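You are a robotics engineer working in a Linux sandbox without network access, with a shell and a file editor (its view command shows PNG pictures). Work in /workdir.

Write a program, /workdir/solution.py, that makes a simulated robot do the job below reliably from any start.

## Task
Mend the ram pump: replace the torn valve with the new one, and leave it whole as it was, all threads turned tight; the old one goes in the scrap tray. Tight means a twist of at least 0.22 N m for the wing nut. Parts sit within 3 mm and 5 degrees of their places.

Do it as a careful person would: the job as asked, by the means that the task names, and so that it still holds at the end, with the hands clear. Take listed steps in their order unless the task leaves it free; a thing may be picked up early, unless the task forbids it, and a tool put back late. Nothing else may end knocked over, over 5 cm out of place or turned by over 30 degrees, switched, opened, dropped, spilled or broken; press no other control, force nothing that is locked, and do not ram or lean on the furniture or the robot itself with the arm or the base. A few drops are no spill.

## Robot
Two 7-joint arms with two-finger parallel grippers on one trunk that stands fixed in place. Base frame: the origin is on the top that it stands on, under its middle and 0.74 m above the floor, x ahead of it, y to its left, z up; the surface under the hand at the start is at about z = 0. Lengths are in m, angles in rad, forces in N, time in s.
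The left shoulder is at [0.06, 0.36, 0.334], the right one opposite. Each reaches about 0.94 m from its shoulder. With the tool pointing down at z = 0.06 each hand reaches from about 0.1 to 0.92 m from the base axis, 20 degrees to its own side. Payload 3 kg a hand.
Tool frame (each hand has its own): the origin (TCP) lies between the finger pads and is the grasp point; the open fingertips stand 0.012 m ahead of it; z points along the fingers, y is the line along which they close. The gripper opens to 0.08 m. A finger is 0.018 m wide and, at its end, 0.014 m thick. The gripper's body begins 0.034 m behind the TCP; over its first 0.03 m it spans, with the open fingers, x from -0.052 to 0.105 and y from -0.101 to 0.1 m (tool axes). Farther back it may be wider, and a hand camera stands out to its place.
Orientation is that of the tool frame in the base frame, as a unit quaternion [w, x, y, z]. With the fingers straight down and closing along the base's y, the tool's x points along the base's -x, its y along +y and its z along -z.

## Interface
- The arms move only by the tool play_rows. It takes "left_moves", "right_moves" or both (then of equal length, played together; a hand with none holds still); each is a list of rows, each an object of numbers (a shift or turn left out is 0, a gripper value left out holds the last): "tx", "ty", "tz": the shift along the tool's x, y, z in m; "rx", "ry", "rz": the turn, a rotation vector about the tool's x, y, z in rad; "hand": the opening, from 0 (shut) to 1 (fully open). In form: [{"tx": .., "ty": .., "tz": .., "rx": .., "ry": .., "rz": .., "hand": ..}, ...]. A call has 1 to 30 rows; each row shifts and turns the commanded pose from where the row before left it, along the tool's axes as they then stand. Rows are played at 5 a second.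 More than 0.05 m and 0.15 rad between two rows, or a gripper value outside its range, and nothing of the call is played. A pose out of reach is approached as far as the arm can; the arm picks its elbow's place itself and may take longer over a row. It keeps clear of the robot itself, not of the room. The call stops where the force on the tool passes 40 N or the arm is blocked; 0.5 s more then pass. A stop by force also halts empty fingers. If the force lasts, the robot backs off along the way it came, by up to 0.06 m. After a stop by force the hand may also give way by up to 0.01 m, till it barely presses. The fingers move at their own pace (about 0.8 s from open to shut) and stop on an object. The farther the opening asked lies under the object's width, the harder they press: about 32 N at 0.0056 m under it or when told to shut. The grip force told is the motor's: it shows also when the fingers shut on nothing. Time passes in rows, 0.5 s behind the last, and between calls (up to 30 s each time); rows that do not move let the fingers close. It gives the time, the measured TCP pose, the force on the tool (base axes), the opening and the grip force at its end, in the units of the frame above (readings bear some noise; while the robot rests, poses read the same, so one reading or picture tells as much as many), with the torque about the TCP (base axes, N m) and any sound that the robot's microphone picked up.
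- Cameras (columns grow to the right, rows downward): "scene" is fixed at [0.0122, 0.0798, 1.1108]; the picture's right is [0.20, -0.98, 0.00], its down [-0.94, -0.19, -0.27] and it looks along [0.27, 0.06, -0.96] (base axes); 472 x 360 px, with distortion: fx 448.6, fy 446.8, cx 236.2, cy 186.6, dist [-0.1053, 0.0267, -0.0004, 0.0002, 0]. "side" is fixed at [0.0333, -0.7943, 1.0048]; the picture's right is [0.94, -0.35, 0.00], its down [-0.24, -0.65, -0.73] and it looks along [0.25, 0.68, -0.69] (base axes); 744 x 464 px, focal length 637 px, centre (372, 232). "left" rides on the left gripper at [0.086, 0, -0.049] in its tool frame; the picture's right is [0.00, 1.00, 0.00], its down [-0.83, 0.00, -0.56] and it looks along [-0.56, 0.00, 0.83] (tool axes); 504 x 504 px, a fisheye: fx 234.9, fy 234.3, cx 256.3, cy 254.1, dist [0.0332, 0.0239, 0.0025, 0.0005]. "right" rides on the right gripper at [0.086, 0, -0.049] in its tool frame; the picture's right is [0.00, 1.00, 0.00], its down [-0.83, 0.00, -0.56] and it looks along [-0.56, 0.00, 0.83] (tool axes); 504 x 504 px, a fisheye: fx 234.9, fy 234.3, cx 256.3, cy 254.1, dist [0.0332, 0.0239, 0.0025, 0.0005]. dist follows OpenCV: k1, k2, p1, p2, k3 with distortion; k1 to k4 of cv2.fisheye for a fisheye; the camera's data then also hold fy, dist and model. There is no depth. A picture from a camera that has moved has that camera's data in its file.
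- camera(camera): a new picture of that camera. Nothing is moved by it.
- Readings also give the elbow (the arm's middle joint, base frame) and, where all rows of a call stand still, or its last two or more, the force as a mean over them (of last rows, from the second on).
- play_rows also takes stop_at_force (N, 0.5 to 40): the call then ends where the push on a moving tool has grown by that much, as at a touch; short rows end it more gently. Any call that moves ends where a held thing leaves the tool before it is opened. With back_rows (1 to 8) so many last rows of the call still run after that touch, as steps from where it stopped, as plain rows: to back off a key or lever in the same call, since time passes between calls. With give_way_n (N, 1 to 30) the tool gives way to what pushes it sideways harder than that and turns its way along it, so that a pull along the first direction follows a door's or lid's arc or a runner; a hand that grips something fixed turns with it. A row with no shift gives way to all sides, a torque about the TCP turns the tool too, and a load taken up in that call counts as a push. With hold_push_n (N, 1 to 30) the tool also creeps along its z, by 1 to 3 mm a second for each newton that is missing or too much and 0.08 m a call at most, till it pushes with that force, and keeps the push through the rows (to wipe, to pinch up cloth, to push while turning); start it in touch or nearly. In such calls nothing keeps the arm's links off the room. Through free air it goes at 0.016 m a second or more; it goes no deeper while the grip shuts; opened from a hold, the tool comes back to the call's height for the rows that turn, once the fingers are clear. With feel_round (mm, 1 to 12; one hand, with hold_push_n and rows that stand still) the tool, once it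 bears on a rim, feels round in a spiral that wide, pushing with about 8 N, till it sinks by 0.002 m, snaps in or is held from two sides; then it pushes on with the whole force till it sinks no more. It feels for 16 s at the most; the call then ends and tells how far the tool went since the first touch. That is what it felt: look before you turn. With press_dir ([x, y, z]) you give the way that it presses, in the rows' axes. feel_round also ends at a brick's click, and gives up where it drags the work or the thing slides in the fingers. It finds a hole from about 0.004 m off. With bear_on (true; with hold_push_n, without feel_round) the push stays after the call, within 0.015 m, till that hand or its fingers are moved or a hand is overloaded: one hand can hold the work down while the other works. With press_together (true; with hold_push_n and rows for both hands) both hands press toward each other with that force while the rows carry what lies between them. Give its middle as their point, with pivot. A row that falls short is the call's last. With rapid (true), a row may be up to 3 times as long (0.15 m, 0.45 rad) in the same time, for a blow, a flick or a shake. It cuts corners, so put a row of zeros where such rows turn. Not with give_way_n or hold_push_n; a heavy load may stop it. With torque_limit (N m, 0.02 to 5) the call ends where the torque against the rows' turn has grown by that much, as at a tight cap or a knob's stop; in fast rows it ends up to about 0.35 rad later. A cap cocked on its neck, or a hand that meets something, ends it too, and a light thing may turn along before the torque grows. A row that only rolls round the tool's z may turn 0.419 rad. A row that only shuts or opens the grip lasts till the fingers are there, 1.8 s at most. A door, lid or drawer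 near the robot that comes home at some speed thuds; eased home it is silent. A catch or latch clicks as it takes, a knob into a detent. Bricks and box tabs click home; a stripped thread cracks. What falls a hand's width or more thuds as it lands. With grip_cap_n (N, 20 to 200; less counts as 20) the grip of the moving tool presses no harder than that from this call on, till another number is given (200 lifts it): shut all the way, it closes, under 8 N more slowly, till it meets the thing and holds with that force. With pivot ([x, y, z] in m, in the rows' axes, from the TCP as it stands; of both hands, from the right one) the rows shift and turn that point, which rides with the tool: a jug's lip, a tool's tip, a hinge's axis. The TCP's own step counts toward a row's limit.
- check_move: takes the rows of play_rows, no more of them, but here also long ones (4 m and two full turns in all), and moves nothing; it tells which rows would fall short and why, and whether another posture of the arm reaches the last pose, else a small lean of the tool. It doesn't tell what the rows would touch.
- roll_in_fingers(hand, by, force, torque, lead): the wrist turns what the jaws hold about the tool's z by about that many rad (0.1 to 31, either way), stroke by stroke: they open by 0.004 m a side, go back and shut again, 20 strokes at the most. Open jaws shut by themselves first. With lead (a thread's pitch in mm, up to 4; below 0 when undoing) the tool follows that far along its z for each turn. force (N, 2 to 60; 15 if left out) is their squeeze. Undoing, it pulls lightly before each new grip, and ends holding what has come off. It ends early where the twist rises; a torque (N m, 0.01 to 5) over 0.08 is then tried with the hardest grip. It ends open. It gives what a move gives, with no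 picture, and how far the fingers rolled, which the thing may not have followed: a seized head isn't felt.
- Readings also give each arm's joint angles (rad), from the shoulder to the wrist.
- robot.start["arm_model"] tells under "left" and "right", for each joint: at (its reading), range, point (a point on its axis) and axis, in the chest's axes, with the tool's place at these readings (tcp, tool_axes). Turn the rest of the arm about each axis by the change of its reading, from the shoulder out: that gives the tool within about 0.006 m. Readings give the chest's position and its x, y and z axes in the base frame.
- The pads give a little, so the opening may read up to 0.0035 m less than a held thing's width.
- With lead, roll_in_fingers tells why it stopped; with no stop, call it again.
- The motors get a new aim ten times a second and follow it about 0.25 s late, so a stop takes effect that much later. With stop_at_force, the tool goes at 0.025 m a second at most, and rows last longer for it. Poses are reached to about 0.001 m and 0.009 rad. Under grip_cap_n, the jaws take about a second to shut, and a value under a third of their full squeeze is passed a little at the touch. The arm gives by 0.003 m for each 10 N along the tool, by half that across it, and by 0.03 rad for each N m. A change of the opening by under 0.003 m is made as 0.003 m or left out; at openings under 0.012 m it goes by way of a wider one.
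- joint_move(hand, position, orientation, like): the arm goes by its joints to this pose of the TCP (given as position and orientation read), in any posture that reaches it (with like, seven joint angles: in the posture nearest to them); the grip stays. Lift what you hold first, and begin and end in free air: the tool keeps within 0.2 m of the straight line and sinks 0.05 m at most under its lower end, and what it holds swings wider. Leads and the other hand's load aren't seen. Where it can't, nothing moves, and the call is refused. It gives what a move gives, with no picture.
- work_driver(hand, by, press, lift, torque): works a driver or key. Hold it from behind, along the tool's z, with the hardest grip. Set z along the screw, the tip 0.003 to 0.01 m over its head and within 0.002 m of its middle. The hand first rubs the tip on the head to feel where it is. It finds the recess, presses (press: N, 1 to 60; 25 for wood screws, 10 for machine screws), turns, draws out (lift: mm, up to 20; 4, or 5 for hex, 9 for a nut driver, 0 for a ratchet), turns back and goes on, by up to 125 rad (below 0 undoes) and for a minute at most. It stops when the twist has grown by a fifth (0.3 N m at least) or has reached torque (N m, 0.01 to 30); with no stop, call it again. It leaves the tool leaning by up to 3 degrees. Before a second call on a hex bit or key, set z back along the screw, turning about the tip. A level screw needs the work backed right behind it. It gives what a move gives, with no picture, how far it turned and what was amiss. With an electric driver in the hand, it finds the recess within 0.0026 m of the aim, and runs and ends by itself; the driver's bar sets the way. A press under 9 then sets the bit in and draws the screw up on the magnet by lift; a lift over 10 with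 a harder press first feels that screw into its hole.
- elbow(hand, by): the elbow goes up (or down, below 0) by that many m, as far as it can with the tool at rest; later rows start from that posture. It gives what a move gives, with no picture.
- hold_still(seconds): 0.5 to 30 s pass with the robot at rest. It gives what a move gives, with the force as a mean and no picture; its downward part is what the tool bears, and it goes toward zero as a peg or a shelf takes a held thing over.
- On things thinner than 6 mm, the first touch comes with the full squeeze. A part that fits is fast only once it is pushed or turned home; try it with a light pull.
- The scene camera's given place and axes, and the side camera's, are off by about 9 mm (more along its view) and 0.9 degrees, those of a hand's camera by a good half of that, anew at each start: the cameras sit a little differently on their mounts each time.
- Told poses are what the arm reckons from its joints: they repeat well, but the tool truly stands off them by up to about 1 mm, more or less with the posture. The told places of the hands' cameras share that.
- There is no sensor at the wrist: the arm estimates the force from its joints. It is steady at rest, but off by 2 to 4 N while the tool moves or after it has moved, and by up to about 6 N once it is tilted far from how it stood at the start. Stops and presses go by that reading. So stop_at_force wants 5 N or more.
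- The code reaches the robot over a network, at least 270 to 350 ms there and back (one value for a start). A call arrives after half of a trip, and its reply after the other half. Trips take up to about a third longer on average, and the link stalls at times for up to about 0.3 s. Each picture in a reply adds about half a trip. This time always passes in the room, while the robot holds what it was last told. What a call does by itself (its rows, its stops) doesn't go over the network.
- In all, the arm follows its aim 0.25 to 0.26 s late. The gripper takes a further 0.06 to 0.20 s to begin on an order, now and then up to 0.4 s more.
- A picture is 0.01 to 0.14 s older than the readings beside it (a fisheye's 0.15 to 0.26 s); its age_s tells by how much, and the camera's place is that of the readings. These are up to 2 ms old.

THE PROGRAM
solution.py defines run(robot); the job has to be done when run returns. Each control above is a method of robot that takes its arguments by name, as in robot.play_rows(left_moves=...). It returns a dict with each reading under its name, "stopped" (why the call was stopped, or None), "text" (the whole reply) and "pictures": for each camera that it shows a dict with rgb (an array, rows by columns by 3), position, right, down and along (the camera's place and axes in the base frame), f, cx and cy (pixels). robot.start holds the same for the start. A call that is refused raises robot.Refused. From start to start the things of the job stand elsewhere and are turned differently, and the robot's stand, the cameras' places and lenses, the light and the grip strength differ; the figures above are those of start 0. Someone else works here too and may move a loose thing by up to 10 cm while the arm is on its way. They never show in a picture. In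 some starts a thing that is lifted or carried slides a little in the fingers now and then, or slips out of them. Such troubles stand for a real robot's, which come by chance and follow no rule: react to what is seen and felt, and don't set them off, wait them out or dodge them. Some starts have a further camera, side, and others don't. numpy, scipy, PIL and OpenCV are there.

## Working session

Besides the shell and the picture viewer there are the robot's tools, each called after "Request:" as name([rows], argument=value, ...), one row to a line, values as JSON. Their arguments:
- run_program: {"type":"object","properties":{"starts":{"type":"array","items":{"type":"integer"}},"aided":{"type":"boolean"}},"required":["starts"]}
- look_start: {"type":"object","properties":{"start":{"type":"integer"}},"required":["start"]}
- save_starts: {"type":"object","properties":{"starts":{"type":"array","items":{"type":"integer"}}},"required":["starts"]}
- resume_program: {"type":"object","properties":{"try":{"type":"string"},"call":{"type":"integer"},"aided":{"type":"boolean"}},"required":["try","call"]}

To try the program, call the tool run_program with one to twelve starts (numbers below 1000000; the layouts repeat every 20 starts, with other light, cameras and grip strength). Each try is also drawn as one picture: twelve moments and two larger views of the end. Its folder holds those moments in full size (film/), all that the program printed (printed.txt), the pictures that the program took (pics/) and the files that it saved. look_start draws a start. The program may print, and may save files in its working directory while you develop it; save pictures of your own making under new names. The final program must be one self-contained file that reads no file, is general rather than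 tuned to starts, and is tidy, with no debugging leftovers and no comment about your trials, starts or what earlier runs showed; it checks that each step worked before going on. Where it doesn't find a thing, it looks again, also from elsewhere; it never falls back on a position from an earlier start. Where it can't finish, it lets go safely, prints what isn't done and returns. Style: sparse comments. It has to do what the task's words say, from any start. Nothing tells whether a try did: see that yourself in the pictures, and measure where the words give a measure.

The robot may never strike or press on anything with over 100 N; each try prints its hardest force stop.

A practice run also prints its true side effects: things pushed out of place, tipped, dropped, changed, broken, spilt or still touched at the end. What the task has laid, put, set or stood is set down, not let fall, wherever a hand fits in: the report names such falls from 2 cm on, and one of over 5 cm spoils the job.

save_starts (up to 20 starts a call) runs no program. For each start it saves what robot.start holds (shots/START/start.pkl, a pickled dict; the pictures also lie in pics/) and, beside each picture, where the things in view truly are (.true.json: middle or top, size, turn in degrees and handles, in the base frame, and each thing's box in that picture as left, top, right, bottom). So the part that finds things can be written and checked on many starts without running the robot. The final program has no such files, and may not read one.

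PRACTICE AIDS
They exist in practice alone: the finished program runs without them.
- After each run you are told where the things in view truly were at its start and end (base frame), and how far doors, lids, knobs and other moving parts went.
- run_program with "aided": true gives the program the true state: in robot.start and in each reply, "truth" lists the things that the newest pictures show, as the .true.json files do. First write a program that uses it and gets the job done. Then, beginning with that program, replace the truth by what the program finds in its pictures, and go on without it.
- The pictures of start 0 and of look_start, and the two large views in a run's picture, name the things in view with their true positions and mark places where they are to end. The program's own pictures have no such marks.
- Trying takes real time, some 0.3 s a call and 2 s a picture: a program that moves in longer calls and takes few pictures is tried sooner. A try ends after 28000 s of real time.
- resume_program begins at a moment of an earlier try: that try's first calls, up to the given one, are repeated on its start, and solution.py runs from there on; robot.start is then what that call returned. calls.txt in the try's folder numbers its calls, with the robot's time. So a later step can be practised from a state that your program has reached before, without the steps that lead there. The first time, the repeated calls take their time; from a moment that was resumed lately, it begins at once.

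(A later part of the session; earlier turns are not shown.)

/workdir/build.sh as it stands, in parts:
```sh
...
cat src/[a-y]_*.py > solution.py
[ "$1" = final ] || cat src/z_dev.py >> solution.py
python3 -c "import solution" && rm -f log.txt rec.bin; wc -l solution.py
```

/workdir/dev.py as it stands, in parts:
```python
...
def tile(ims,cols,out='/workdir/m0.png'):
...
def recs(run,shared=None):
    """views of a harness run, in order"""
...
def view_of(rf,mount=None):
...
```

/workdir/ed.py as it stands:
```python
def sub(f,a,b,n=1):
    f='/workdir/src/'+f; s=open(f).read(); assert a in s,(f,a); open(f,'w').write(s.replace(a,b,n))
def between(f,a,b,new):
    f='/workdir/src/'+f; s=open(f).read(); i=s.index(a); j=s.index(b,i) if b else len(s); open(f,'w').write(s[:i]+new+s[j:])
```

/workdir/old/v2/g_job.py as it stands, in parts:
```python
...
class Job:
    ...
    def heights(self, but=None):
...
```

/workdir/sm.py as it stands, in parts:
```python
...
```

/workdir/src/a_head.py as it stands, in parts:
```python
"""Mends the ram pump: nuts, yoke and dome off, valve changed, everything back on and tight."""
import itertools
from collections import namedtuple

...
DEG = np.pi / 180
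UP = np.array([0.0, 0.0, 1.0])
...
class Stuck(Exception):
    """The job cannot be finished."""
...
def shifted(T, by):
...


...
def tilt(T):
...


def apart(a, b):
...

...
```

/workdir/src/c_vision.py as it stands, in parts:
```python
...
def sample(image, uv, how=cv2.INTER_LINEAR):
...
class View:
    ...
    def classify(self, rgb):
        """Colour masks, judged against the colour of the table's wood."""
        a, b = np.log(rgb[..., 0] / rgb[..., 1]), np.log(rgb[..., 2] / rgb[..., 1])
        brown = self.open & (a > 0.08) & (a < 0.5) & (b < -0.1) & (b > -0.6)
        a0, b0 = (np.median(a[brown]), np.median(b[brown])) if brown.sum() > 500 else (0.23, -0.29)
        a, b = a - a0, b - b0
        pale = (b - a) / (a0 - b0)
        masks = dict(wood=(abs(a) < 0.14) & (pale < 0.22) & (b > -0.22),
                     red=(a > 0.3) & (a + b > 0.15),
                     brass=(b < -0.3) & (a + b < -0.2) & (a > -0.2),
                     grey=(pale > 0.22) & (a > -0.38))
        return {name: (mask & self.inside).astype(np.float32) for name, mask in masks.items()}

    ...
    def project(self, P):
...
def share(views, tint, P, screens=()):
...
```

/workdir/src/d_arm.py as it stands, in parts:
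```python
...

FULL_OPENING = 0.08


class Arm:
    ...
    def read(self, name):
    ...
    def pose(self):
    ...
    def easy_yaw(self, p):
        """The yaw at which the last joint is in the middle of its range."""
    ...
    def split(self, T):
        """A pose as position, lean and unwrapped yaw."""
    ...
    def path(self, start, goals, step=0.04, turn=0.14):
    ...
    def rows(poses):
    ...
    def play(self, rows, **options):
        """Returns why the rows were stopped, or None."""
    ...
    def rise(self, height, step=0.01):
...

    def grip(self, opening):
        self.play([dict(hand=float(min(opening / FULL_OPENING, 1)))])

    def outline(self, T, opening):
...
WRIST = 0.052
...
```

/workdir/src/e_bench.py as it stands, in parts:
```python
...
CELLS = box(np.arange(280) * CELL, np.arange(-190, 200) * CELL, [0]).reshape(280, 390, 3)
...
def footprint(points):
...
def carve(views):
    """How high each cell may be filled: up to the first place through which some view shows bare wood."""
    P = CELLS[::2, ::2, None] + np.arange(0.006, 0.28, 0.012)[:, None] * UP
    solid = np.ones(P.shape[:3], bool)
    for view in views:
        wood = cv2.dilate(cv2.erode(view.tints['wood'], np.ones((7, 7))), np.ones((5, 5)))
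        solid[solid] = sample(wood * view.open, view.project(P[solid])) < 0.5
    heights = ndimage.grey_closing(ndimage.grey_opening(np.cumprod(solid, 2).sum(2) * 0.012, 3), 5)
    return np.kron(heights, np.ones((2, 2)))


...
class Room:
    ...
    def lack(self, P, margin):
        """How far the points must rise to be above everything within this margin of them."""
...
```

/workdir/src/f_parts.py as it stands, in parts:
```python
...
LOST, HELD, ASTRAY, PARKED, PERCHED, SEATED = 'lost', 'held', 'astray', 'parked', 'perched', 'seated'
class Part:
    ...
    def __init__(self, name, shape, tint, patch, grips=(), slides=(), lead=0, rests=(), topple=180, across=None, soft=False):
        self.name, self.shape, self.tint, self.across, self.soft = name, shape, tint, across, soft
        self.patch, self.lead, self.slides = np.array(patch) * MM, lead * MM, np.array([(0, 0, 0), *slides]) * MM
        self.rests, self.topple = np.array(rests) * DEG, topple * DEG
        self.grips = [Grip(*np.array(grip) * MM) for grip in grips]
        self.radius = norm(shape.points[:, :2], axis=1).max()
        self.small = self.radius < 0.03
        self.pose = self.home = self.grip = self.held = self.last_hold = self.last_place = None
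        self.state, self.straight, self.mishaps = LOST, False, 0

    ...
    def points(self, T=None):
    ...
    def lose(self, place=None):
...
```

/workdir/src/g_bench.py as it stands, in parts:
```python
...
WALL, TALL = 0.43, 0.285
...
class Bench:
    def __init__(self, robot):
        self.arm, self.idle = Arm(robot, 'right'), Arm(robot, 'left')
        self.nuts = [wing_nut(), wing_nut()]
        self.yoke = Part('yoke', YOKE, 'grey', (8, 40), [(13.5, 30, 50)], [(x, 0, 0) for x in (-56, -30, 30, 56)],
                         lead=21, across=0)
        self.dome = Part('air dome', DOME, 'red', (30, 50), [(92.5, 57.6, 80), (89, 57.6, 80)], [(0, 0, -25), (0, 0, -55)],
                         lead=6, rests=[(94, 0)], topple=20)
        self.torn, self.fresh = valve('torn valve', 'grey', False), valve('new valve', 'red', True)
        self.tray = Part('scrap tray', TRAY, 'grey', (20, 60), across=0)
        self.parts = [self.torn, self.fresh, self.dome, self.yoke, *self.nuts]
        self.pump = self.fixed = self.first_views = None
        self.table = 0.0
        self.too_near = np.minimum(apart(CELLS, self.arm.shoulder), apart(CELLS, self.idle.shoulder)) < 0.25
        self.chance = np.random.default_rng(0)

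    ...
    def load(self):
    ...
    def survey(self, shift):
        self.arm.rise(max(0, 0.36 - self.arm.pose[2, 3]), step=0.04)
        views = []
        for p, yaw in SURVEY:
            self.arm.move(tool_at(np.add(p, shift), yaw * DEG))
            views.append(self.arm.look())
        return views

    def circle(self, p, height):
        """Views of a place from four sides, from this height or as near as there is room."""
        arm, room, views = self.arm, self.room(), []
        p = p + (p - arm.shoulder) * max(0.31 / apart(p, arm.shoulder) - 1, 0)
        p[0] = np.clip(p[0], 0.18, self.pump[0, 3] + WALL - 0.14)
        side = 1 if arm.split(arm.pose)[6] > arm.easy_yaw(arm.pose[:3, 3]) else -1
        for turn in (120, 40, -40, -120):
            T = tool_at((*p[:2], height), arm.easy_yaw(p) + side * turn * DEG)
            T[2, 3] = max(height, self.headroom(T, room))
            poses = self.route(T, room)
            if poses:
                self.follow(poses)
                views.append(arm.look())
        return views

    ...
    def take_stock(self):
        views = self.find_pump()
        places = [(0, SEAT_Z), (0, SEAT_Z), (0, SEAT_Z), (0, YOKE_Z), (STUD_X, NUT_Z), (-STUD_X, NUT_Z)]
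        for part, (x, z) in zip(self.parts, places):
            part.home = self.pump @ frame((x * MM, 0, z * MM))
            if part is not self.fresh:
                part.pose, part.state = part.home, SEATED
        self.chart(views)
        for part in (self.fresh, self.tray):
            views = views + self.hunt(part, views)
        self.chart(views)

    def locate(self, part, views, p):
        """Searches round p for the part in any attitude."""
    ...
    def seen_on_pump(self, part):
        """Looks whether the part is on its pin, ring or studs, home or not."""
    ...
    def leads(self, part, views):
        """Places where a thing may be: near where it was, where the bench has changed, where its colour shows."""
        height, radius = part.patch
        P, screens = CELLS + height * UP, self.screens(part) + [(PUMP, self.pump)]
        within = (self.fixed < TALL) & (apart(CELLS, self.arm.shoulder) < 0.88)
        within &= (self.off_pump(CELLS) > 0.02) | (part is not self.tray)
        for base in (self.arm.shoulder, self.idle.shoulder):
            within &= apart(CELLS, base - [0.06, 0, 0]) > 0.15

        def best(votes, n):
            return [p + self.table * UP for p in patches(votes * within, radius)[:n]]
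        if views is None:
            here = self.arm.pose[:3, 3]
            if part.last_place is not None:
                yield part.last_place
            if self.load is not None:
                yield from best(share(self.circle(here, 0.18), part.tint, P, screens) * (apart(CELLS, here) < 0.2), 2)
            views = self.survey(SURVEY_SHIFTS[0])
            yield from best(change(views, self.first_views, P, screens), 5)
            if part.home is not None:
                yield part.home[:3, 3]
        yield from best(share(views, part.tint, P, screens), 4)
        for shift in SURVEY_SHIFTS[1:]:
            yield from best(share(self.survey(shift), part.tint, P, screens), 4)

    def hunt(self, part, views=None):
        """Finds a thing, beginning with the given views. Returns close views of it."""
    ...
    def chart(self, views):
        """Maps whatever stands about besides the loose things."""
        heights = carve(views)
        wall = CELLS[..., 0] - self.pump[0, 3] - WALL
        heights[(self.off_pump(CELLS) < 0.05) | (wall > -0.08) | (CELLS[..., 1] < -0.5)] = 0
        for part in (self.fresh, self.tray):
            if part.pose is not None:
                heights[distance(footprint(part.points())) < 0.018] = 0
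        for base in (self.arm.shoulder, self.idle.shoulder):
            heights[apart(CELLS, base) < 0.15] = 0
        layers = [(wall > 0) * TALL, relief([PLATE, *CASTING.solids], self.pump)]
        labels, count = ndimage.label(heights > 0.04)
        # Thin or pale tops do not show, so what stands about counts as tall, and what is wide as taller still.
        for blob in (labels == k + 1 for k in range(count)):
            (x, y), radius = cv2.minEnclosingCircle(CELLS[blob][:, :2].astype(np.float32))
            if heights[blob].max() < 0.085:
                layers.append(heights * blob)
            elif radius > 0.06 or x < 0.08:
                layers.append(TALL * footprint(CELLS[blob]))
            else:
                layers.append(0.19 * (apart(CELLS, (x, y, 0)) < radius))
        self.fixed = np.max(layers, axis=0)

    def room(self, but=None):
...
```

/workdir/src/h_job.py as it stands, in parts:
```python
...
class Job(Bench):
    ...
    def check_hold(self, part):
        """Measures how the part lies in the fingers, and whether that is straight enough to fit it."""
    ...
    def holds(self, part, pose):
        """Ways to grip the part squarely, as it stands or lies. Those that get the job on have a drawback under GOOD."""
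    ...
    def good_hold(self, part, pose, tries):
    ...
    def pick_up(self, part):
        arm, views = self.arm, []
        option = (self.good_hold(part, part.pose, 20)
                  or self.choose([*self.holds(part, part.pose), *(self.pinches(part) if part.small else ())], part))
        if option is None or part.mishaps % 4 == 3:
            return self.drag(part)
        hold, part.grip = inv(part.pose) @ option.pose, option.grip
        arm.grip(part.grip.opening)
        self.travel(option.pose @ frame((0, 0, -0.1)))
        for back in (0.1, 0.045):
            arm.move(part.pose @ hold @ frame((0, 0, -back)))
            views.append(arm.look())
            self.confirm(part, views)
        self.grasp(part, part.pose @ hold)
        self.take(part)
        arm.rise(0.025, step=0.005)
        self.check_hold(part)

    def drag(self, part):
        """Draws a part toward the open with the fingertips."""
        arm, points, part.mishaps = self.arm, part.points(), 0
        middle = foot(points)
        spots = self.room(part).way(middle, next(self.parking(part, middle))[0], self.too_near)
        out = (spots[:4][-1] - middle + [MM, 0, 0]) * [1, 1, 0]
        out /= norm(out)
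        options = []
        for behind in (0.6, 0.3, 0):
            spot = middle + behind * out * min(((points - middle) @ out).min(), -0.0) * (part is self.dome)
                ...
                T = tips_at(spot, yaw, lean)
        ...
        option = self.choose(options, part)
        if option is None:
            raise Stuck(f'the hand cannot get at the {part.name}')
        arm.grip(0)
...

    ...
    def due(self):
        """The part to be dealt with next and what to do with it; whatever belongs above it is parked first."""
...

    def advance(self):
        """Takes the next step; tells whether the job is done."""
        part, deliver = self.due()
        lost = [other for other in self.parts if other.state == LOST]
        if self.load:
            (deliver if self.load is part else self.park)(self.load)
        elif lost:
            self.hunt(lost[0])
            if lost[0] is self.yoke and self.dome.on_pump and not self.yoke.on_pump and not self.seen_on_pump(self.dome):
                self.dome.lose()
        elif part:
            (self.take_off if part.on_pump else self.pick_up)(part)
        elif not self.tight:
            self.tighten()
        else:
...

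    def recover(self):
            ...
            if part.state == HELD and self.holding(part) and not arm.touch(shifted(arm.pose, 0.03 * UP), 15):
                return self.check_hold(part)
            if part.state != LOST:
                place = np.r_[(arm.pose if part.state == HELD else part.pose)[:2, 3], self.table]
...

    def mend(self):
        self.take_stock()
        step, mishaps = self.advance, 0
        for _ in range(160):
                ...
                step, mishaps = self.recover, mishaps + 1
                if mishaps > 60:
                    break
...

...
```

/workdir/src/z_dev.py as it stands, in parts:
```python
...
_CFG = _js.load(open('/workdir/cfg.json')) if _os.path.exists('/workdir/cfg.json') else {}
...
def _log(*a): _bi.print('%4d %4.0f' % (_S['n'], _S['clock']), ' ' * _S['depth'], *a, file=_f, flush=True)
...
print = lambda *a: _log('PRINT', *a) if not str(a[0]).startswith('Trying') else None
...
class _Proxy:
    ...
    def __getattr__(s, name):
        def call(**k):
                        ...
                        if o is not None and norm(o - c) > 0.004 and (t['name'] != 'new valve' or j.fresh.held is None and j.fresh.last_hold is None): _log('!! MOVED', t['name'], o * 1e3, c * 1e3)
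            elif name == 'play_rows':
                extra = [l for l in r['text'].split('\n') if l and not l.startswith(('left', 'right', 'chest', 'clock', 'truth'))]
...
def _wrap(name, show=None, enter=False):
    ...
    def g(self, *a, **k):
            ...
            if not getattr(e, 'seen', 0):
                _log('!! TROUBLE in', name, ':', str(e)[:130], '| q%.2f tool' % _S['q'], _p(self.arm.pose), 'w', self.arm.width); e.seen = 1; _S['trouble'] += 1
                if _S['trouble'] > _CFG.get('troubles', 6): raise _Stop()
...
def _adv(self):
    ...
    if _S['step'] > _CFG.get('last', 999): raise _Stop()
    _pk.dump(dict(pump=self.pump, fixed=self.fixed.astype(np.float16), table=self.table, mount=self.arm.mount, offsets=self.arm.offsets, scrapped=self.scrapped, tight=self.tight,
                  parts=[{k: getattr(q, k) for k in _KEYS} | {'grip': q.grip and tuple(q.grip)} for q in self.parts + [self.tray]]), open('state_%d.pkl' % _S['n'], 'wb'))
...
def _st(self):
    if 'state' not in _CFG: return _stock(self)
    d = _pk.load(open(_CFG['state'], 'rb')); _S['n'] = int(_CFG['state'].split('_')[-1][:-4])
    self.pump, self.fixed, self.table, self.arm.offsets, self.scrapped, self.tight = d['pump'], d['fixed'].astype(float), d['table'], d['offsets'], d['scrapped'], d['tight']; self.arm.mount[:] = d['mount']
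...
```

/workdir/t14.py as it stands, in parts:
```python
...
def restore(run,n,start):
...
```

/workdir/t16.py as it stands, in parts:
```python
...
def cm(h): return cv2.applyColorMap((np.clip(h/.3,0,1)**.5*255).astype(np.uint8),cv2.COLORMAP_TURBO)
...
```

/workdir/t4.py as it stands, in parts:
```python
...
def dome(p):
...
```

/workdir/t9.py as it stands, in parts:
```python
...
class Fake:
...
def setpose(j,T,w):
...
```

```bash
cd /workdir && awk '$1>=533 && $1<=640' runs/023_start2/log.txt | cut -c1-230; python3 sm.py 023 '!!|INJECTED|END|STOPPED|Error|hunt .*(astray|perched|seated)|> drag' | awk '/start4/{p=1} /start6/{p=0} p' | grep -v MOVED| head -48
```

```text
 533  793   INJECTED drop torn valve (297.0 61.8 188.3 y-125 t179.8)
 533  793   !! TROUBLE in discard : injected | q0.46 tool (275.0 46.9 188.0 y-124 t179.9) w 0.0
 533  793  > recover 
 535  796  > hunt torn valve
 551  815   locate False q0.15 at (288.1 40.1 15.9 y-0 t118.5) TRUE-est [-164.5    7.9    1.3] tilt 120/118
 580  861   locate True q0.60 at (124.2 45.2 17.8 y-15 t118.7) TRUE-est [-1.2 -0.2 -0.5] tilt 120/119
 580  861  hunt (124.2 45.2 17.8 y-15 t118.7) astray TRUE-est [-1.2 -0.2 -0.5] tilt 120/119
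 580  861  > pick_up torn valve
 580  861   choose None
 580  861   choose None
 580  861   > drag torn valve
 581  861    choose [119.4  45.4  48.5  10.9  40.6  -0.  -15. ] open 0 db -0.6
 586  874    . {'stop_at_force': 6} z46.4 F [-0.2, -3.3, 3.4] Mz -0.23 w 0.0 stopped in row 14 TOUCH
 587  880    . {'hold_push_n': 7, 'press_dir': [np.float64(-0.6732437972135806), np.float64(-0.000313799482130922), np.float64(0.7394205102939224)]} z27.7 F [-0.1, -0.7, 1.1] Mz -0.03 w 0.0 
 589  884  > hunt torn valve
 607  905   locate False q0.12 at (131.3 -32.8 17.6 y180 t123.3) TRUE-est [-26.4  80.8   0.4] tilt 120/123
 637  952   locate True q0.61 at (124.3 45.0 17.5 y-15 t118.6) TRUE-est [-1.3 -0.1 -0.2] tilt 120/119
 637  952  hunt (124.3 45.0 17.5 y-15 t118.6) astray TRUE-est [-1.3 -0.1 -0.2] tilt 120/119
 637  952  > pick_up torn valve
 637  952   choose None
 637  952   choose None
 637  952   > drag torn valve
 638  952    choose [119.5  45.2  48.2  10.9  40.6  -0.  -15. ] open 0 db -0.6
== start4 
 50 74 hunt (206.8 55.4 -0.2 y-0 t0.0) astray TRUE-est [-0.8 -0.4 0.3] tilt 0/0
 186 274 hunt (114.3 -144.9 -0.2 y147 t0.0) astray TRUE-est [ 1.7 -1.1 0.2] tilt 0/0
 311 462 INJECTED drop wing nut (261.5 -153.9 77.9 y-66 t179.8)
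 329 484 hunt (249.0 -140.8 -0.2 y27 t0.0) astray TRUE-est [-1. -1.2 0.7] tilt 0/0
 340 505 !! TROUBLE in pick_up : a pose was not reached | q0.64 tool (249.2 -140.7 68.3 y-63 t179.7) w 0.0557
 358 528 hunt (249.0 -141.0 -0.2 y27 t0.0) astray TRUE-est [-1. -1. 0.7] tilt 0/0
 369 548 !! TROUBLE in pick_up : a pose was not reached | q0.65 tool (248.9 -140.6 67.2 y-63 t179.7) w 0.0557
 371 550 !! TROUBLE in recover : the arm fell short of its way | q0.65 tool (248.7 -140.3 68.6 y-63 t179.8) w 0.0557
 389 572 hunt (249.0 -141.0 -0.2 y27 t0.0) astray TRUE-est [-1. -1. 0.7] tilt 0/0
 400 592 !! TROUBLE in pick_up : a pose was not reached | q0.64 tool (249.2 -141.0 69.2 y-63 t179.8) w 0.0557
 418 614 hunt (248.9 -141.0 -0.2 y27 t0.0) astray TRUE-est [-0.9 -1. 0.7] tilt 0/0
 429 634 !! TROUBLE in pick_up : a pose was not reached | q0.65 tool (248.5 -140.7 68.7 y-63 t179.7) w 0.0557
 447 656 hunt (249.0 -140.9 -0.2 y27 t0.0) astray TRUE-est [-1. -1.1 0.7] tilt 0/0
 458 676 !! TROUBLE in pick_up : a pose was not reached | q0.65 tool (248.7 -140.5 68.9 y-63 t179.6) w 0.0557
 476 699 hunt (249.0 -141.1 -0.2 y27 t0.0) astray TRUE-est [-1. -0.9 0.7] tilt 0/0
 477 699 > drag wing nut
 530 793 hunt (266.9 -145.9 8.6 y6 t90.6) astray TRUE-est [-1. -0.6 -0.4] tilt 90/91
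 577 859 hunt (398.0 -273.9 8.8 y-30 t90.5) astray TRUE-est [-1.8 -1.1 -0.7] tilt 90/91
 748 1111 INJECTED drop wing nut (227.2 -90.3 177.0 y-27 t179.8)
 796 1180 hunt (227.4 -78.9 -0.2 y77 t0.0) astray TRUE-est [-1.4 -1.1 0.7] tilt 0/0
 807 1200 !! TROUBLE in confirm : the wing nut is not where it should be | q0.28 tool (226.6 -78.8 59.6 y-13 t179.7) w 0.0562
 856 1269 hunt (233.2 -21.8 -0.2 y79 t0.0) astray TRUE-est [-1.2 -1.2 0.7] tilt 0/0
 889 1318 !! TROUBLE in confirm : the wing nut is not where it should be | q0.26 tool (524.5 -303.3 61.0 y-90 t156.0) w 0.0422
 907 1341 hunt (524.7 -278.1 -0.2 y114 t0.0) astray TRUE-est [-0.7 -1.9 0.7] tilt 0/0
 908 1341 > drag wing nut
 932 1386 hunt (537.3 -212.6 -0.2 y114 t0.0) astray TRUE-est [-1.3 -1.4 0.7] tilt 0/0
 980 1463 INJECTED drop yoke (533.8 -167.1 57.2 y-117 t179.6)
1044 1553 hunt (540.6 -123.9 -0.2 y70 t0.0) astray TRUE-est [-0.6 -2.1 0.2] tilt 0/0
1143 1688 INJECTED drop torn valve (320.6 70.6 156.6 y-125 t179.5)
1161 1709 hunt (320.0 70.9 71.6 y-90 t0.5) perched TRUE-est [-1. -1. -1.5] tilt 0/1
1239 1815 !! TROUBLE in park : the held thing left the tool | q0.70 tool (176.7 -15.2 57.7 y179 t166.9) w 0.012
1286 1883 hunt (174.8 14.8 17.6 y75 t121.2) astray TRUE-est [ 0.2 -0.5 0. ] tilt 120/121
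1379 2013 hunt (313.8 -173.1 21.4 y-180 t179.0) astray TRUE-est [-0.9 -1.1 0.5] tilt 180/179
1390 2031 !! TROUBLE in pick_up : the fingers met something at the new valve | q0.89 tool (317.8 -169.6 39.0 y-135 t165.6) w 0.0538
1390 2031 STOPPED by harness
1390 2031 END cpu 150
```

```bash
cd /workdir && awk '($1>=856 && $1<=935) || ($1>=1205 && $1<=1330)' runs/023_start4/log.txt | grep -v "locate False" | cut -c1-200; cat > t17.py <<'E'
from t14 import *
j=restore('023_start2',580,2); v=view_of([r for r in recs('023_start2') if r[0]['n']==580][0]); setpose(j,v.tool,.056)
part=j.torn; room=j.room(part)
for o in j.holds(part,part.pose):
    T=o.pose; f,p,w=[P - np.array([0, 0.015, 0.04, 0.1])[:, None, None] * T[:3, 2] for P in j.arm.outline(T, o.grip.opening)]; m=.003
    print(j.arm.split(T)*np.r_[1e3,1e3,1e3,[1/DEG]*4],np.array([room.lack(f,m/2),room.lack(p,m)+m/2,room.lack(w,WRIST+m)+WRIST])*1e3, round(j.arm.easy_yaw(T[:3,3])/DEG))
from t16 import cm
tile([cv2.resize(cm(room.heights)[::-1,::-1],None,fx=2,fy=2)],1)
E
python3 t17.py
```

```text
 856 1269   locate True q0.58 at (233.3 -21.8 0.9 y79 t1.1) TRUE-est [-1.1 -1.1 -0.4] tilt 0/1
 856 1269  hunt (233.2 -21.8 -0.2 y79 t0.0) astray TRUE-est [-1.2 -1.2  0.7] tilt 0/0
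 856 1269  > pick_up wing nut
 856 1269   choose None
 857 1269   choose [233.2 -21.8  13.1   0.   -0.    0.   30. ] open 42 db 3.2
 863 1281   confirm wing nut q0.56 TRUE-est [-1.4 -1.6  0.7] tilt 0/0
 866 1284   confirm wing nut q0.58 TRUE-est [-1.8 -1.7  0.7] tilt 0/0
 867 1289   . {'stop_at_force': 8} z14.0 F [-1.9, -2.5, 0.6] Mz 0.13 w 0.0412 
 872 1294   close_on w15.4 g38 F[-1.9 -1.2  3.7]
 875 1298   check_hold held(-0.7 0.0 19.7 lean -38.5 0.1) q0.31 alt 0.44 held(-1.1 0.2 19.7 lean -38.5 0.2) CROOKED w15.0 TRUE-est [-7.3 -4.9  8.8] tilt 0/39
 875 1298  > park wing nut
 876 1298   choose [ 525.  -274.    14.8    0.    -0.     0.    50. ] open 56 db 0.0
 877 1298   choose [ 525.  -282.6   19.5   24.    -0.     0.    90. ] open 42 db 2.0
 883 1309   check_hold held(-0.9 0.3 19.7 lean -38.5 0.1) q0.44 alt 0.44 held(-1.1 0.4 19.5 lean -38.0 0.2) CROOKED w15.0 TRUE-est [ -1.3 -12.7   4.2] tilt 24/15
 884 1312   . {'stop_at_force': 6} z23.1 F [-1.2, 1.0, -0.2] Mz -0.09 w 0.015 
 885 1315   . {'stop_at_force': 6} z15.9 F [-3.9, 1.1, 0.1] Mz -0.17 w 0.015 stopped in row 10 TOUCH
 889 1318   !! TROUBLE in confirm : the wing nut is not where it should be | q0.26 tool (524.5 -303.3 61.0 y-90 t156.0) w 0.0422
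 889 1318  > recover 
 891 1322  > hunt wing nut
 907 1341   locate True q0.62 at (524.9 -278.0 0.7 y115 t0.8) TRUE-est [-0.8 -1.9 -0.2] tilt 0/1
 907 1341  hunt (524.7 -278.1 -0.2 y114 t0.0) astray TRUE-est [-0.7 -1.9  0.7] tilt 0/0
 907 1341  > pick_up wing nut
 908 1341   choose [ 524.7 -278.1   14.8    0.    -0.     0.    24.3] open 56 db 0.4
 908 1341   > drag wing nut
 909 1341    choose [ 524.7 -278.1   31.2    0.    -0.     0.    60. ] open 0 db -0.6
 913 1357    . {'stop_at_force': 6} z33.8 F [-1.1, -1.7, 1.3] Mz 0.15 w 0.0 stopped in row 11 TOUCH
 914 1363    . {'hold_push_n': 7, 'press_dir': [np.float64(-0.001732074479202606), np.float64(-0.0010000430018490796), np.float64(0.9999979999139964)]} z33.7 F [-3.0, -4.4, 5.7] Mz 0.09 w 0.0 
 916 1366  > hunt wing nut
 932 1386   locate True q0.62 at (537.4 -212.4 0.6 y114 t0.9) TRUE-est [-1.3 -1.4 -0.1] tilt 0/1
 932 1386  hunt (537.3 -212.6 -0.2 y114 t0.0) astray TRUE-est [-1.3 -1.4  0.7] tilt 0/0
 932 1386  > pick_up wing nut
 933 1386   choose [ 537.3 -212.6   14.8    0.    -0.     0.    24.1] open 56 db 0.4
1211 1776   locate True q0.63 at (114.2 -146.8 4.5 y0 t0.2) TRUE-est [-0.1 -0.2 -0.4] tilt 0/0
1211 1776  > pick_up new valve
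1211 1776   choose None
1214 1776   choose [206.8  55.4  21.2   3.9  14.5  -0.  -15. ] open 36 db 2.0
1222 1793   confirm new valve q0.86 TRUE-est [-1.  -0.3  0.3] tilt 0/0
1225 1796   confirm new valve q0.86 TRUE-est [-1.  -0.3  0.3] tilt 0/0
1226 1801   . {'stop_at_force': 8} z21.7 F [-0.6, -3.6, 0.2] Mz 0.0 w 0.0359 
1231 1806   close_on w13.3 g6 F[-0.9 -2.3 -1. ]
1234 1809   check_hold held(-6.2 -0.2 20.8 lean 14.8 0.1) q0.69 alt 0.70 held(-5.8 0.3 19.8 lean 17.3 0.0) CROOKED w13.1 TRUE-est [-1.2 -0.2  0.6] tilt 0/0
1234 1809  > fit new valve
1234 1809   > park new valve
1234 1809    choose None
1234 1809    choose None
1234 1809    choose None
1234 1809    choose None
1234 1809    choose None
1234 1809    choose None
1234 1809    choose None
1234 1809    choose None
1235 1809    choose [ 495.  -270.    19.3    0.    -0.     0.    60. ] open 36 db 0.0
1236 1809    choose [ 494.5 -270.6   21.5  -12.8    7.4    0.    60. ] open 36 db 0.5
1239 1815    . {} z57.6 F [-1.2, -1.3, -1.0] Mz 0.06 w 0.012 stopped in row 4 (right hand): the held thing left the tool
1239 1815    !! TROUBLE in park : a move was stopped: stopped in row 4 (right hand): the held thing left the tool; the commanded pose is now the measured one | q0.70 tool (176.7 -15.2 57.7 y179 t166.9
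1239 1815  > recover 
1241 1817  > hunt new valve
1245 1820   !! MOVED new valve [206.  55.  35.] [174.   5.  12.]
1286 1883   locate True q0.70 at (174.8 14.8 17.6 y75 t121.2) TRUE-est [ 0.2 -0.5  0. ] tilt 120/121
1286 1883  hunt (174.8 14.8 17.6 y75 t121.2) astray TRUE-est [ 0.2 -0.5  0. ] tilt 120/121
1286 1883  > pick_up new valve
1286 1883   choose None
1287 1883   choose [174.1   8.3  15.1   0.   15.   -0.    0. ] open 42 db 3.2
1293 1891   confirm new valve q0.65 TRUE-est [-0.1 -0.7  0. ] tilt 120/121
1296 1894   confirm new valve q0.64 TRUE-est [-0.2 -0.8  0. ] tilt 120/121
1297 1899   . {'stop_at_force': 8} z14.8 F [-2.7, -2.0, 2.0] Mz 0.06 w 0.0418 
1299 1902   close_on w16.1 g22 F[-2.1 -2.1 -0.2]
1302 1905   check_hold held(0.0 6.0 -2.9 lean -175.7 -58.4) q0.04 alt 0.14 held(0.7 6.0 -5.8 lean -125.0 -58.0) CROOKED w16.0 TRUE-est [0.9 2.7 8.9] tilt 82/121
1302 1905  > fit new valve
1302 1905   > park new valve
1303 1905    choose [ 311.7 -150.    19.2   11.    21.3   -0.   152.6] open 54 db 1.6
1304 1905    choose [ 315.3 -152.2   14.7    0.    -0.     0.    60. ] open 42 db 8.6
1310 1913    check_hold held(0.0 6.0 -2.9 lean -175.7 -58.4) q-0.03 alt 0.10 held(9.4 6.2 -1.2 lean -159.4 -58.5) CROOKED w15.8 TRUE-est [-4.3 -0.2  9.5] tilt 81/122
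1311 1916    . {'stop_at_force': 6} z19.6 F [-3.2, -1.8, 1.2] Mz 0.09 w 0.0158 
1312 1918    . {'stop_at_force': 6} z16.7 F [-2.2, -1.8, 2.1] Mz 0.08 w 0.0158 stopped in row 5 TOUCH
1314 1921   park None
1314 1921  > hunt new valve
1316 1925   . {} z139.4 F [-2.8, -2.2, -0.6] Mz 0.09 w 0.0418 heard: thud
1318 1926   !! MOVED tin oiler [362. -96.  88.] [ 382. -103.   93.]
1322 1931   !! MOVED tin oiler [ 382. -103.   93.] [370. -96.  88.]
1330 1941   !! MOVED tin oiler [370. -96.  88.] [365. -99.  88.]
[123.  46.  17.   0.   0.  -0. 161.] [280. 236. 113.] 126
[123.  46.  19.  -5. -14.   0. 161.] [280. 241. 139.] 126
[123.  46.  19.   5.  14.  -0. 161.] [275. 231.  93.] 126
[123.  46.  20. -10. -28.   0. 161.] [272. 248. 174.] 126
[123.  46.  19.   8.  23.  -0. 161.] [273. 227. -89.] 126
[123.  46.  20. -13. -40.   0. 161.] [269. 256. 208.] 126
[123.  46.  19. -17. -49.   0. 161.] [271. 264. 242.] 126
[123.  46.  17.  -0.  -0.   0. -19.] [280. 236. 113.] 126
[123.  46.  19.   5.  14.  -0. -19.] [275. 231.  93.] 126
[123.  46.  19.  -5. -14.   0. -19.] [280. 241. 139.] 126
[123.  46.  20.  10.  28.  -0. -19.] [276. 226. -72.] 126
[123.  46.  19.  -8. -23.   0. -19.] [272. 245. 159.] 126
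[123.  46.  20.  13.  40.  -0. -19.] [274. -14. -35.] 126
[123.  46.  19.  17.  49.  -0. -19.] [273.  26.  -3.] 126
```

View /workdir/m0.png

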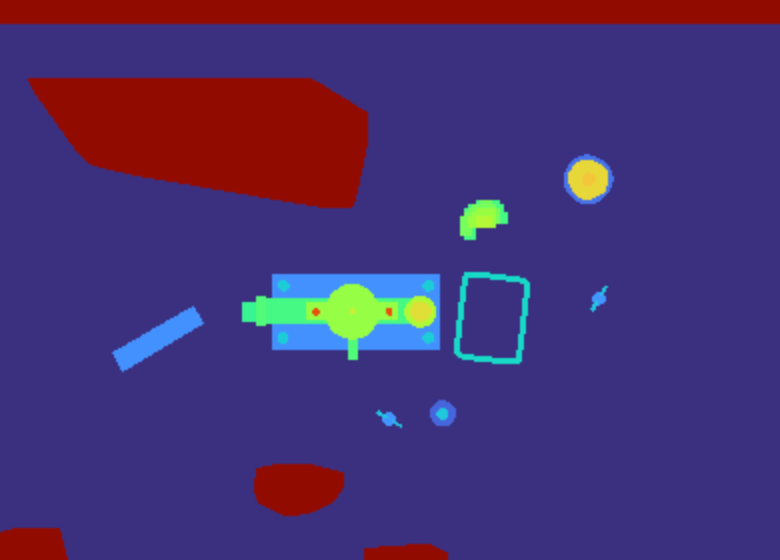

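```bash
cd /workdir && cat > t18.py <<'E'
from t16 import *
ims=[]
for run in ('023_start2','023_start0'):
    R=recs(run); V=[view_of(r,R[9][0]['mount']) for r in R[:9]]; o=np.array([.1,.12,0] if run[-1]=='2' else [.11,.18,0])
    for v in V:
        u=v.project(o).astype(int); im=v.rgb[...,::-1].copy(); im[(v.tints['wood']==0)&v.open]//=np.array([1,2,2],np.uint8); im[~v.open]//=3; cv2.drawMarker(im,tuple(int(c) for c in u),(0,255,0),0,14,2)
        ims.append(cv2.resize(im[:400],None,fx=.6,fy=.6,interpolation=cv2.INTER_AREA))
    ims.append(ims[-1]*0)
tile(ims[:10],5)
E
python3 t18.py
```

```text
(no output)
```

View /workdir/m0.png

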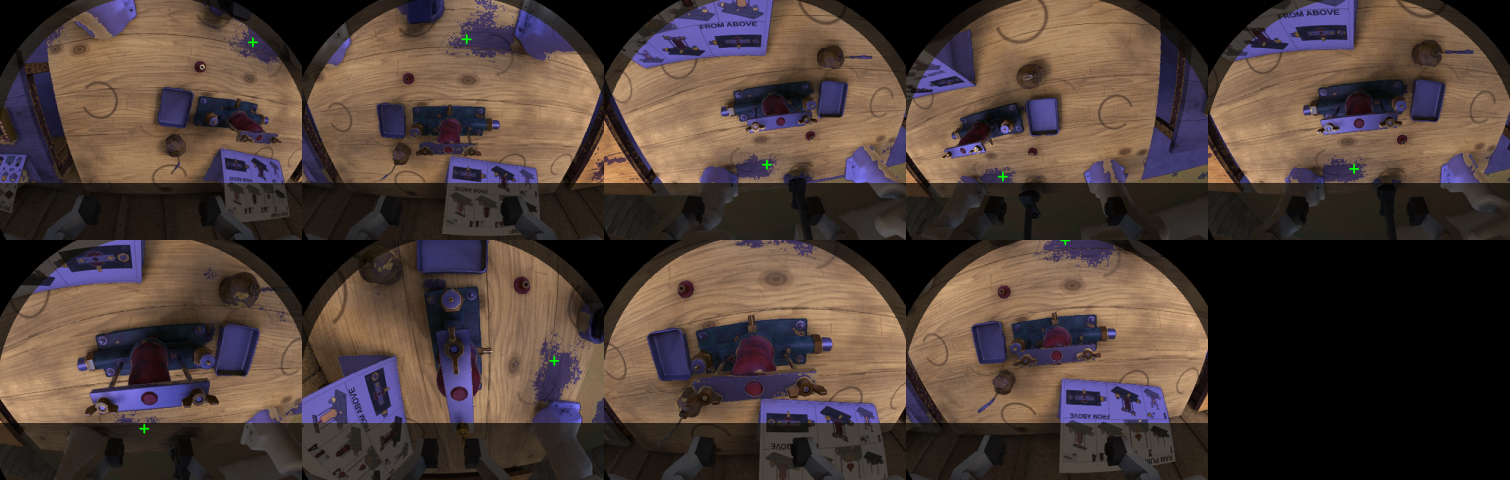

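```bash
cd /workdir && python3 - <<'E'
from ed import *
sub('c_vision.py',"(abs(a) < 0.14) & (pale < 0.22) & (b > -0.22)","(abs(a) < 0.16) & (pale < 0.4) & (b > -0.22)")
between('e_bench.py',"    for view in views:\n        wood","    heights = ndimage.grey_closing","""    for view in views:
        labels = ndimage.label(cv2.erode(view.tints['wood'], np.ones((7, 7))))[0]
        wide = (labels > 0) & (np.bincount(labels.ravel())[labels] > 1000)
        wood = cv2.dilate(wide.astype(np.float32), np.ones((5, 5)))
        solid[solid] = sample(wood * view.open, view.project(P[solid])) < 0.5
""")
E
cat > t18.py <<'E'
from t16 import *
ims=[]
for run in sorted(glob.glob('runs/019_*')+glob.glob('runs/023_start[249]')):
    run=run[5:]; R=recs(run); k=[i for i,r in enumerate(R) if 'take_stock' not in r[0]['stack']][0]
    V=[view_of(r,R[k][0]['mount']) for r in R[:k]]; T={t['name']:t for v in V for t in v.truth}; o=pos(T['tin oiler'])
    out=[]
    for vs in (V[:4],V[:9],V):
        h=carve(vs); m=apart(CELLS,o)<.045; out.append((int(h[m].max()*1e3),int((h[m]>.04).sum()),int((h[m]>.02).sum())))
    print(run,k,out); ims.append(cm(h)[::-1,::-1])
tile(ims[1:],4)
E
python3 t18.py
```

```text
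019_start1 15 [(96, 500, 520), (96, 492, 492), (84, 488, 488)]
019_start10 15 [(96, 524, 524), (96, 508, 516), (84, 488, 500)]
019_start11 14 [(96, 504, 512), (84, 472, 488), (72, 456, 472)]
019_start2 15 [(96, 496, 496), (96, 456, 456), (84, 436, 444)]
019_start3 15 [(96, 484, 492), (84, 460, 476), (84, 452, 456)]
019_start4 15 [(96, 524, 532), (96, 440, 444), (96, 440, 444)]
019_start5 15 [(96, 508, 512), (96, 424, 440), (84, 420, 424)]
019_start6 15 [(96, 520, 520), (96, 492, 492), (72, 480, 488)]
019_start8 15 [(96, 500, 504), (96, 468, 476), (96, 468, 476)]
019_start9 15 [(96, 504, 504), (84, 476, 488), (84, 392, 428)]
023_start2 25 [(96, 476, 492), (96, 432, 452), (84, 400, 424)]
023_start4 45 [(96, 524, 524), (96, 428, 428), (24, 0, 56)]
023_start9 17 [(96, 508, 528), (96, 492, 508), (84, 416, 472)]
```

View /workdir/m0.png

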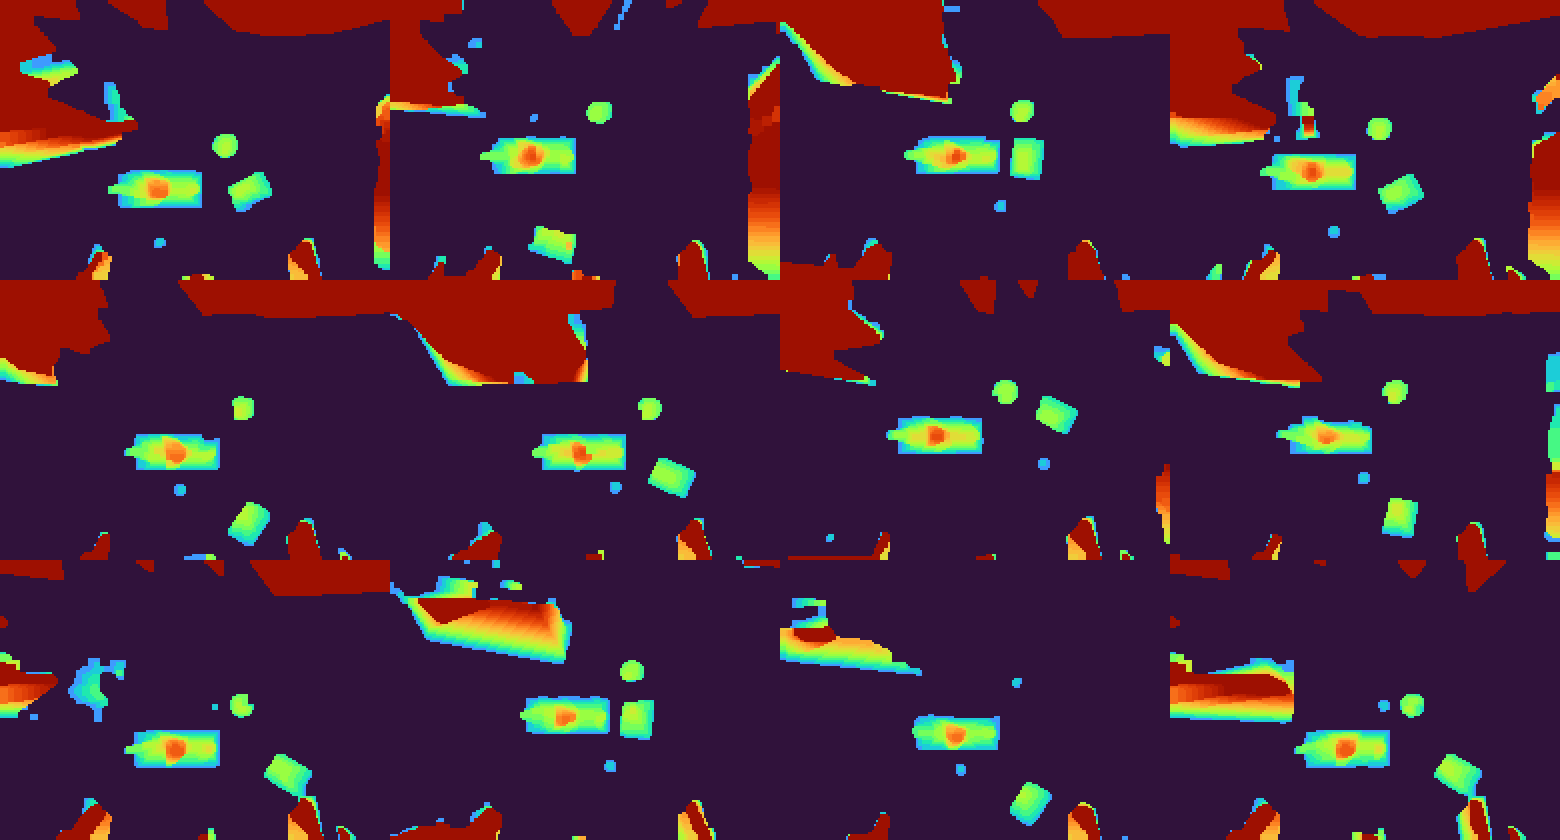

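```bash
cd /workdir && python3 - <<'E'
from ed import *
sub('c_vision.py',"(abs(a) < 0.16) & (pale < 0.4) & (b > -0.22)","(abs(a) < 0.14) & (pale < 0.22) & (b > -0.22)")
# chart
between('g_bench.py',"        labels, count = ndimage.label(heights > 0.04)","        self.fixed = np.max","""        grey = share(views, 'grey', CELLS + 0.02 * UP)
        labels, count = ndimage.label(heights > 0.035)
        # Thin or pale tops do not show, so what stands about counts as tall, and what is wide as taller still.
        for blob in (labels == k + 1 for k in range(count)):
            (x, y), radius = cv2.minEnclosingCircle(CELLS[blob][:, :2].astype(np.float32))
            shadow = 0.08 < x < self.pump[0, 3] and heights[blob].max() < 0.14 and grey[blob].mean() > 0.5
            if shadow or heights[blob].max() < 0.04:
                continue
            wide = radius > 0.06 or x < 0.08
            layers.append(TALL * footprint(CELLS[blob]) if wide else 0.19 * (apart(CELLS, (x, y, 0)) < radius))
""")
sub('g_bench.py',"ndimage.label(heights > 0.035)","ndimage.label(heights > 0.04)")
sub('g_bench.py',"            if shadow or heights[blob].max() < 0.04:\n                continue\n            wide = radius > 0.06 or x < 0.08\n            layers.append(TALL * footprint(CELLS[blob]) if wide else 0.19 * (apart(CELLS, (x, y, 0)) < radius))",
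"            wide = radius > 0.06 or x < 0.08\n            if not shadow:\n                layers.append(TALL * footprint(CELLS[blob]) if wide else 0.19 * (apart(CELLS, (x, y, 0)) < radius))")
sub('g_bench.py',"        within = (self.fixed < TALL) & (apart(CELLS, self.arm.shoulder) < 0.88)\n",
"        within = (CELLS[..., 0] < self.pump[0, 3] + WALL) & (CELLS[..., 1] > -0.52) & (apart(CELLS, self.arm.shoulder) < 0.88)\n")
sub('g_bench.py',"            if part.last_place is not None:\n                yield part.last_place\n","            place, part.last_place = part.last_place, None\n            if place is not None:\n                yield place\n")
# posture
sub('d_arm.py',"    def grip(self, opening):",'''    def unwind(self):
        """The shoulder's first and third joints can drift against each other toward their ends; this sets them back."""
        first, _, third = self.read('joint angles')[:3]
        if abs(first) > 2.0 or abs(third) > 1.2:
            self.play(self.rows(self.path(self.pose, [shifted(self.pose, (NEUTRAL['position'][2] - self.pose[2, 3]) * UP)])))
            if self.pose[2, 3] > 0.4:
                with contextlib.suppress(self.robot.Refused):
                    self.state = self.robot.joint_move(hand=self.side, **NEUTRAL)

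    def grip(self, opening):''')
sub('d_arm.py',"FULL_OPENING = 0.08\n","FULL_OPENING = 0.08\nNEUTRAL = dict(position=[0.38, -0.15, 0.46], orientation=[0, 0, 1, 0], like=[0.6, -0.4, 0, 2.1, 0, 1.4, 0.6])\n")
sub('a_head.py',"import itertools\n","import contextlib\nimport itertools\n")
sub('g_bench.py',"        self.arm.rise(max(0, 0.36 - self.arm.pose[2, 3]), step=0.04)\n","        self.arm.unwind()\n        self.arm.rise(max(0, 0.36 - self.arm.pose[2, 3]), step=0.04)\n")
sub('g_bench.py',"        arm, room, views = self.arm, self.room(), []\n        p = p + (p","        arm, room, views = self.arm, self.room(), []\n        arm.unwind()\n        p = p + (p")
# stock
sub('g_bench.py',"        self.table = 0.0\n","        self.table, self.stocked = 0.0, False\n")
sub('g_bench.py',"            views = views + self.hunt(part, views)\n        self.chart(views)\n","            views = views + self.hunt(part, views)\n        self.chart(views)\n        self.stocked = True\n")
between('h_job.py',"        part, deliver = self.due()\n        lost","        elif not self.tight:","""        part, deliver = self.due()
        lost = [other for other in self.parts if other.state == LOST]
        if not self.stocked:
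            self.take_stock()
        elif self.load:
            (deliver if self.load is part else self.park)(self.load)
        elif lost:
            self.retrieve(lost[0])
        elif part:
            self.arm.unwind()
            (self.take_off if part.on_pump else self.pick_up)(part)
""")
sub('h_job.py',"    def advance(self):",'''    def retrieve(self, part):
        """Finds a lost part. One that stands well to hand may stay where it is."""
        self.hunt(part)
        if part is self.yoke and self.dome.on_pump and not part.on_pump and not self.seen_on_pump(self.dome):
            self.dome.lose()
        if part.state == ASTRAY and tilt(part.pose) < 3 * DEG and self.good_hold(part, part.pose, 3):
            part.state = PARKED

    def advance(self):''')
sub('h_job.py',"        self.take_stock()\n        step, mishaps","        step, mishaps")
sub('h_job.py',"if mishaps > 60:","if mishaps > 40:")
sub('h_job.py',"                return self.check_hold(part)\n","                arm.unwind()\n                return self.check_hold(part)\n")
sub('h_job.py',"        if option is None or part.mishaps % 4 == 3:\n","        part.misses += 1\n        if option is None or part.misses % 4 == 0:\n")
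sub('h_job.py',"        arm.rise(0.025, step=0.005)\n        self.check_hold(part)\n","        arm.rise(0.025, step=0.005)\n        self.check_hold(part)\n        part.misses = 0\n")
sub('h_job.py',"        arm, points, part.mishaps = self.arm, part.points(), 0\n","        arm, points = self.arm, part.points()\n        part.mishaps += 1\n")
sub('h_job.py',"        if option is None:\n            raise Stuck(f'the hand cannot get at","        if option is None or part.misses > 12:\n            raise Stuck(f'the hand cannot get at")
sub('f_parts.py',"self.state, self.straight, self.mishaps = LOST, False, 0","self.state, self.straight, self.mishaps, self.misses = LOST, False, 0, 0")
sub('z_dev.py',"    _pk.dump(dict(pump=self.pump,","    _log('J', (self.arm.read('joint angles') * 100).astype(int))\n    if self.stocked: _pk.dump(dict(pump=self.pump,")
sub('z_dev.py',"    d = _pk.load(open(_CFG['state'], 'rb'));","    self.stocked = True; d = _pk.load(open(_CFG['state'], 'rb'));")
sub('z_dev.py',"            elif name == 'play_rows':","            elif name == 'joint_move': _log('!! UNWIND', (np.array(r['right_joint angles']) * 100).astype(int), r['stopped'])\n            elif name == 'play_rows':")
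sub('z_dev.py',"'w', self.arm.width); e.seen","'w', self.arm.width, (self.arm.read('joint angles') * 100).astype(int)); e.seen")
E
grep -n "ndimage.label(heights" -A9 src/g_bench.py; cat > t18.py <<'E'
from t16 import *
ims=[]
for run in sorted(glob.glob('runs/019_*')+glob.glob('runs/023_start[249]')):
    run=run[5:]; R=recs(run); k=[i for i,r in enumerate(R) if 'take_stock' not in r[0]['stack']][0]
    V=[view_of(r,R[k][0]['mount']) for r in R[:k]]; T={t['name']:t for v in V for t in v.truth}; V=V[:13]+V[13:][-4:]
    j=Job(Fake(0)); j.pump=R[k][0]['pump']; j.chart(V[:9]); out=[]
    for part,name in ((j.tray,'ram scrap'),(j.fresh,'new valve')):
        out.append([round(apart(p,pos(T[name]))*1e3) for p in itertools.islice(j.leads(part,V[:9]),1)])
    j.tray.pose=R[k][0]['tray']; j.fresh.pose=[p[1] for p in R[k][0]['parts'] if p[0]=='new valve'][0]
    j.chart(V); print(run,out); ims.append(cm(j.fixed)[::-1,::-1])
tile(ims[1:],4)
E
python3 t18.py
```

```text
192:        labels, count = ndimage.label(heights > 0.04)
193-        # Thin or pale tops do not show, so what stands about counts as tall, and what is wide as taller still.
194-        for blob in (labels == k + 1 for k in range(count)):
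195-            (x, y), radius = cv2.minEnclosingCircle(CELLS[blob][:, :2].astype(np.float32))
196-            shadow = 0.08 < x < self.pump[0, 3] and heights[blob].max() < 0.14 and grey[blob].mean() > 0.5
197-            wide = radius > 0.06 or x < 0.08
198-            if not shadow:
199-                layers.append(TALL * footprint(CELLS[blob]) if wide else 0.19 * (apart(CELLS, (x, y, 0)) < radius))
200-        self.fixed = np.max(layers, axis=0)
201-
019_start1 [[6], [7]]
019_start10 [[4], [8]]
019_start11 [[467], [8]]
019_start2 [[5], [8]]
019_start3 [[3], [8]]
019_start4 [[4], [8]]
019_start5 [[1], [7]]
019_start6 [[5], [9]]
019_start8 [[5], [8]]
019_start9 [[2], [5]]
023_start2 [[4], [8]]
023_start4 [[4], [8]]
023_start9 [[5], [5]]
```

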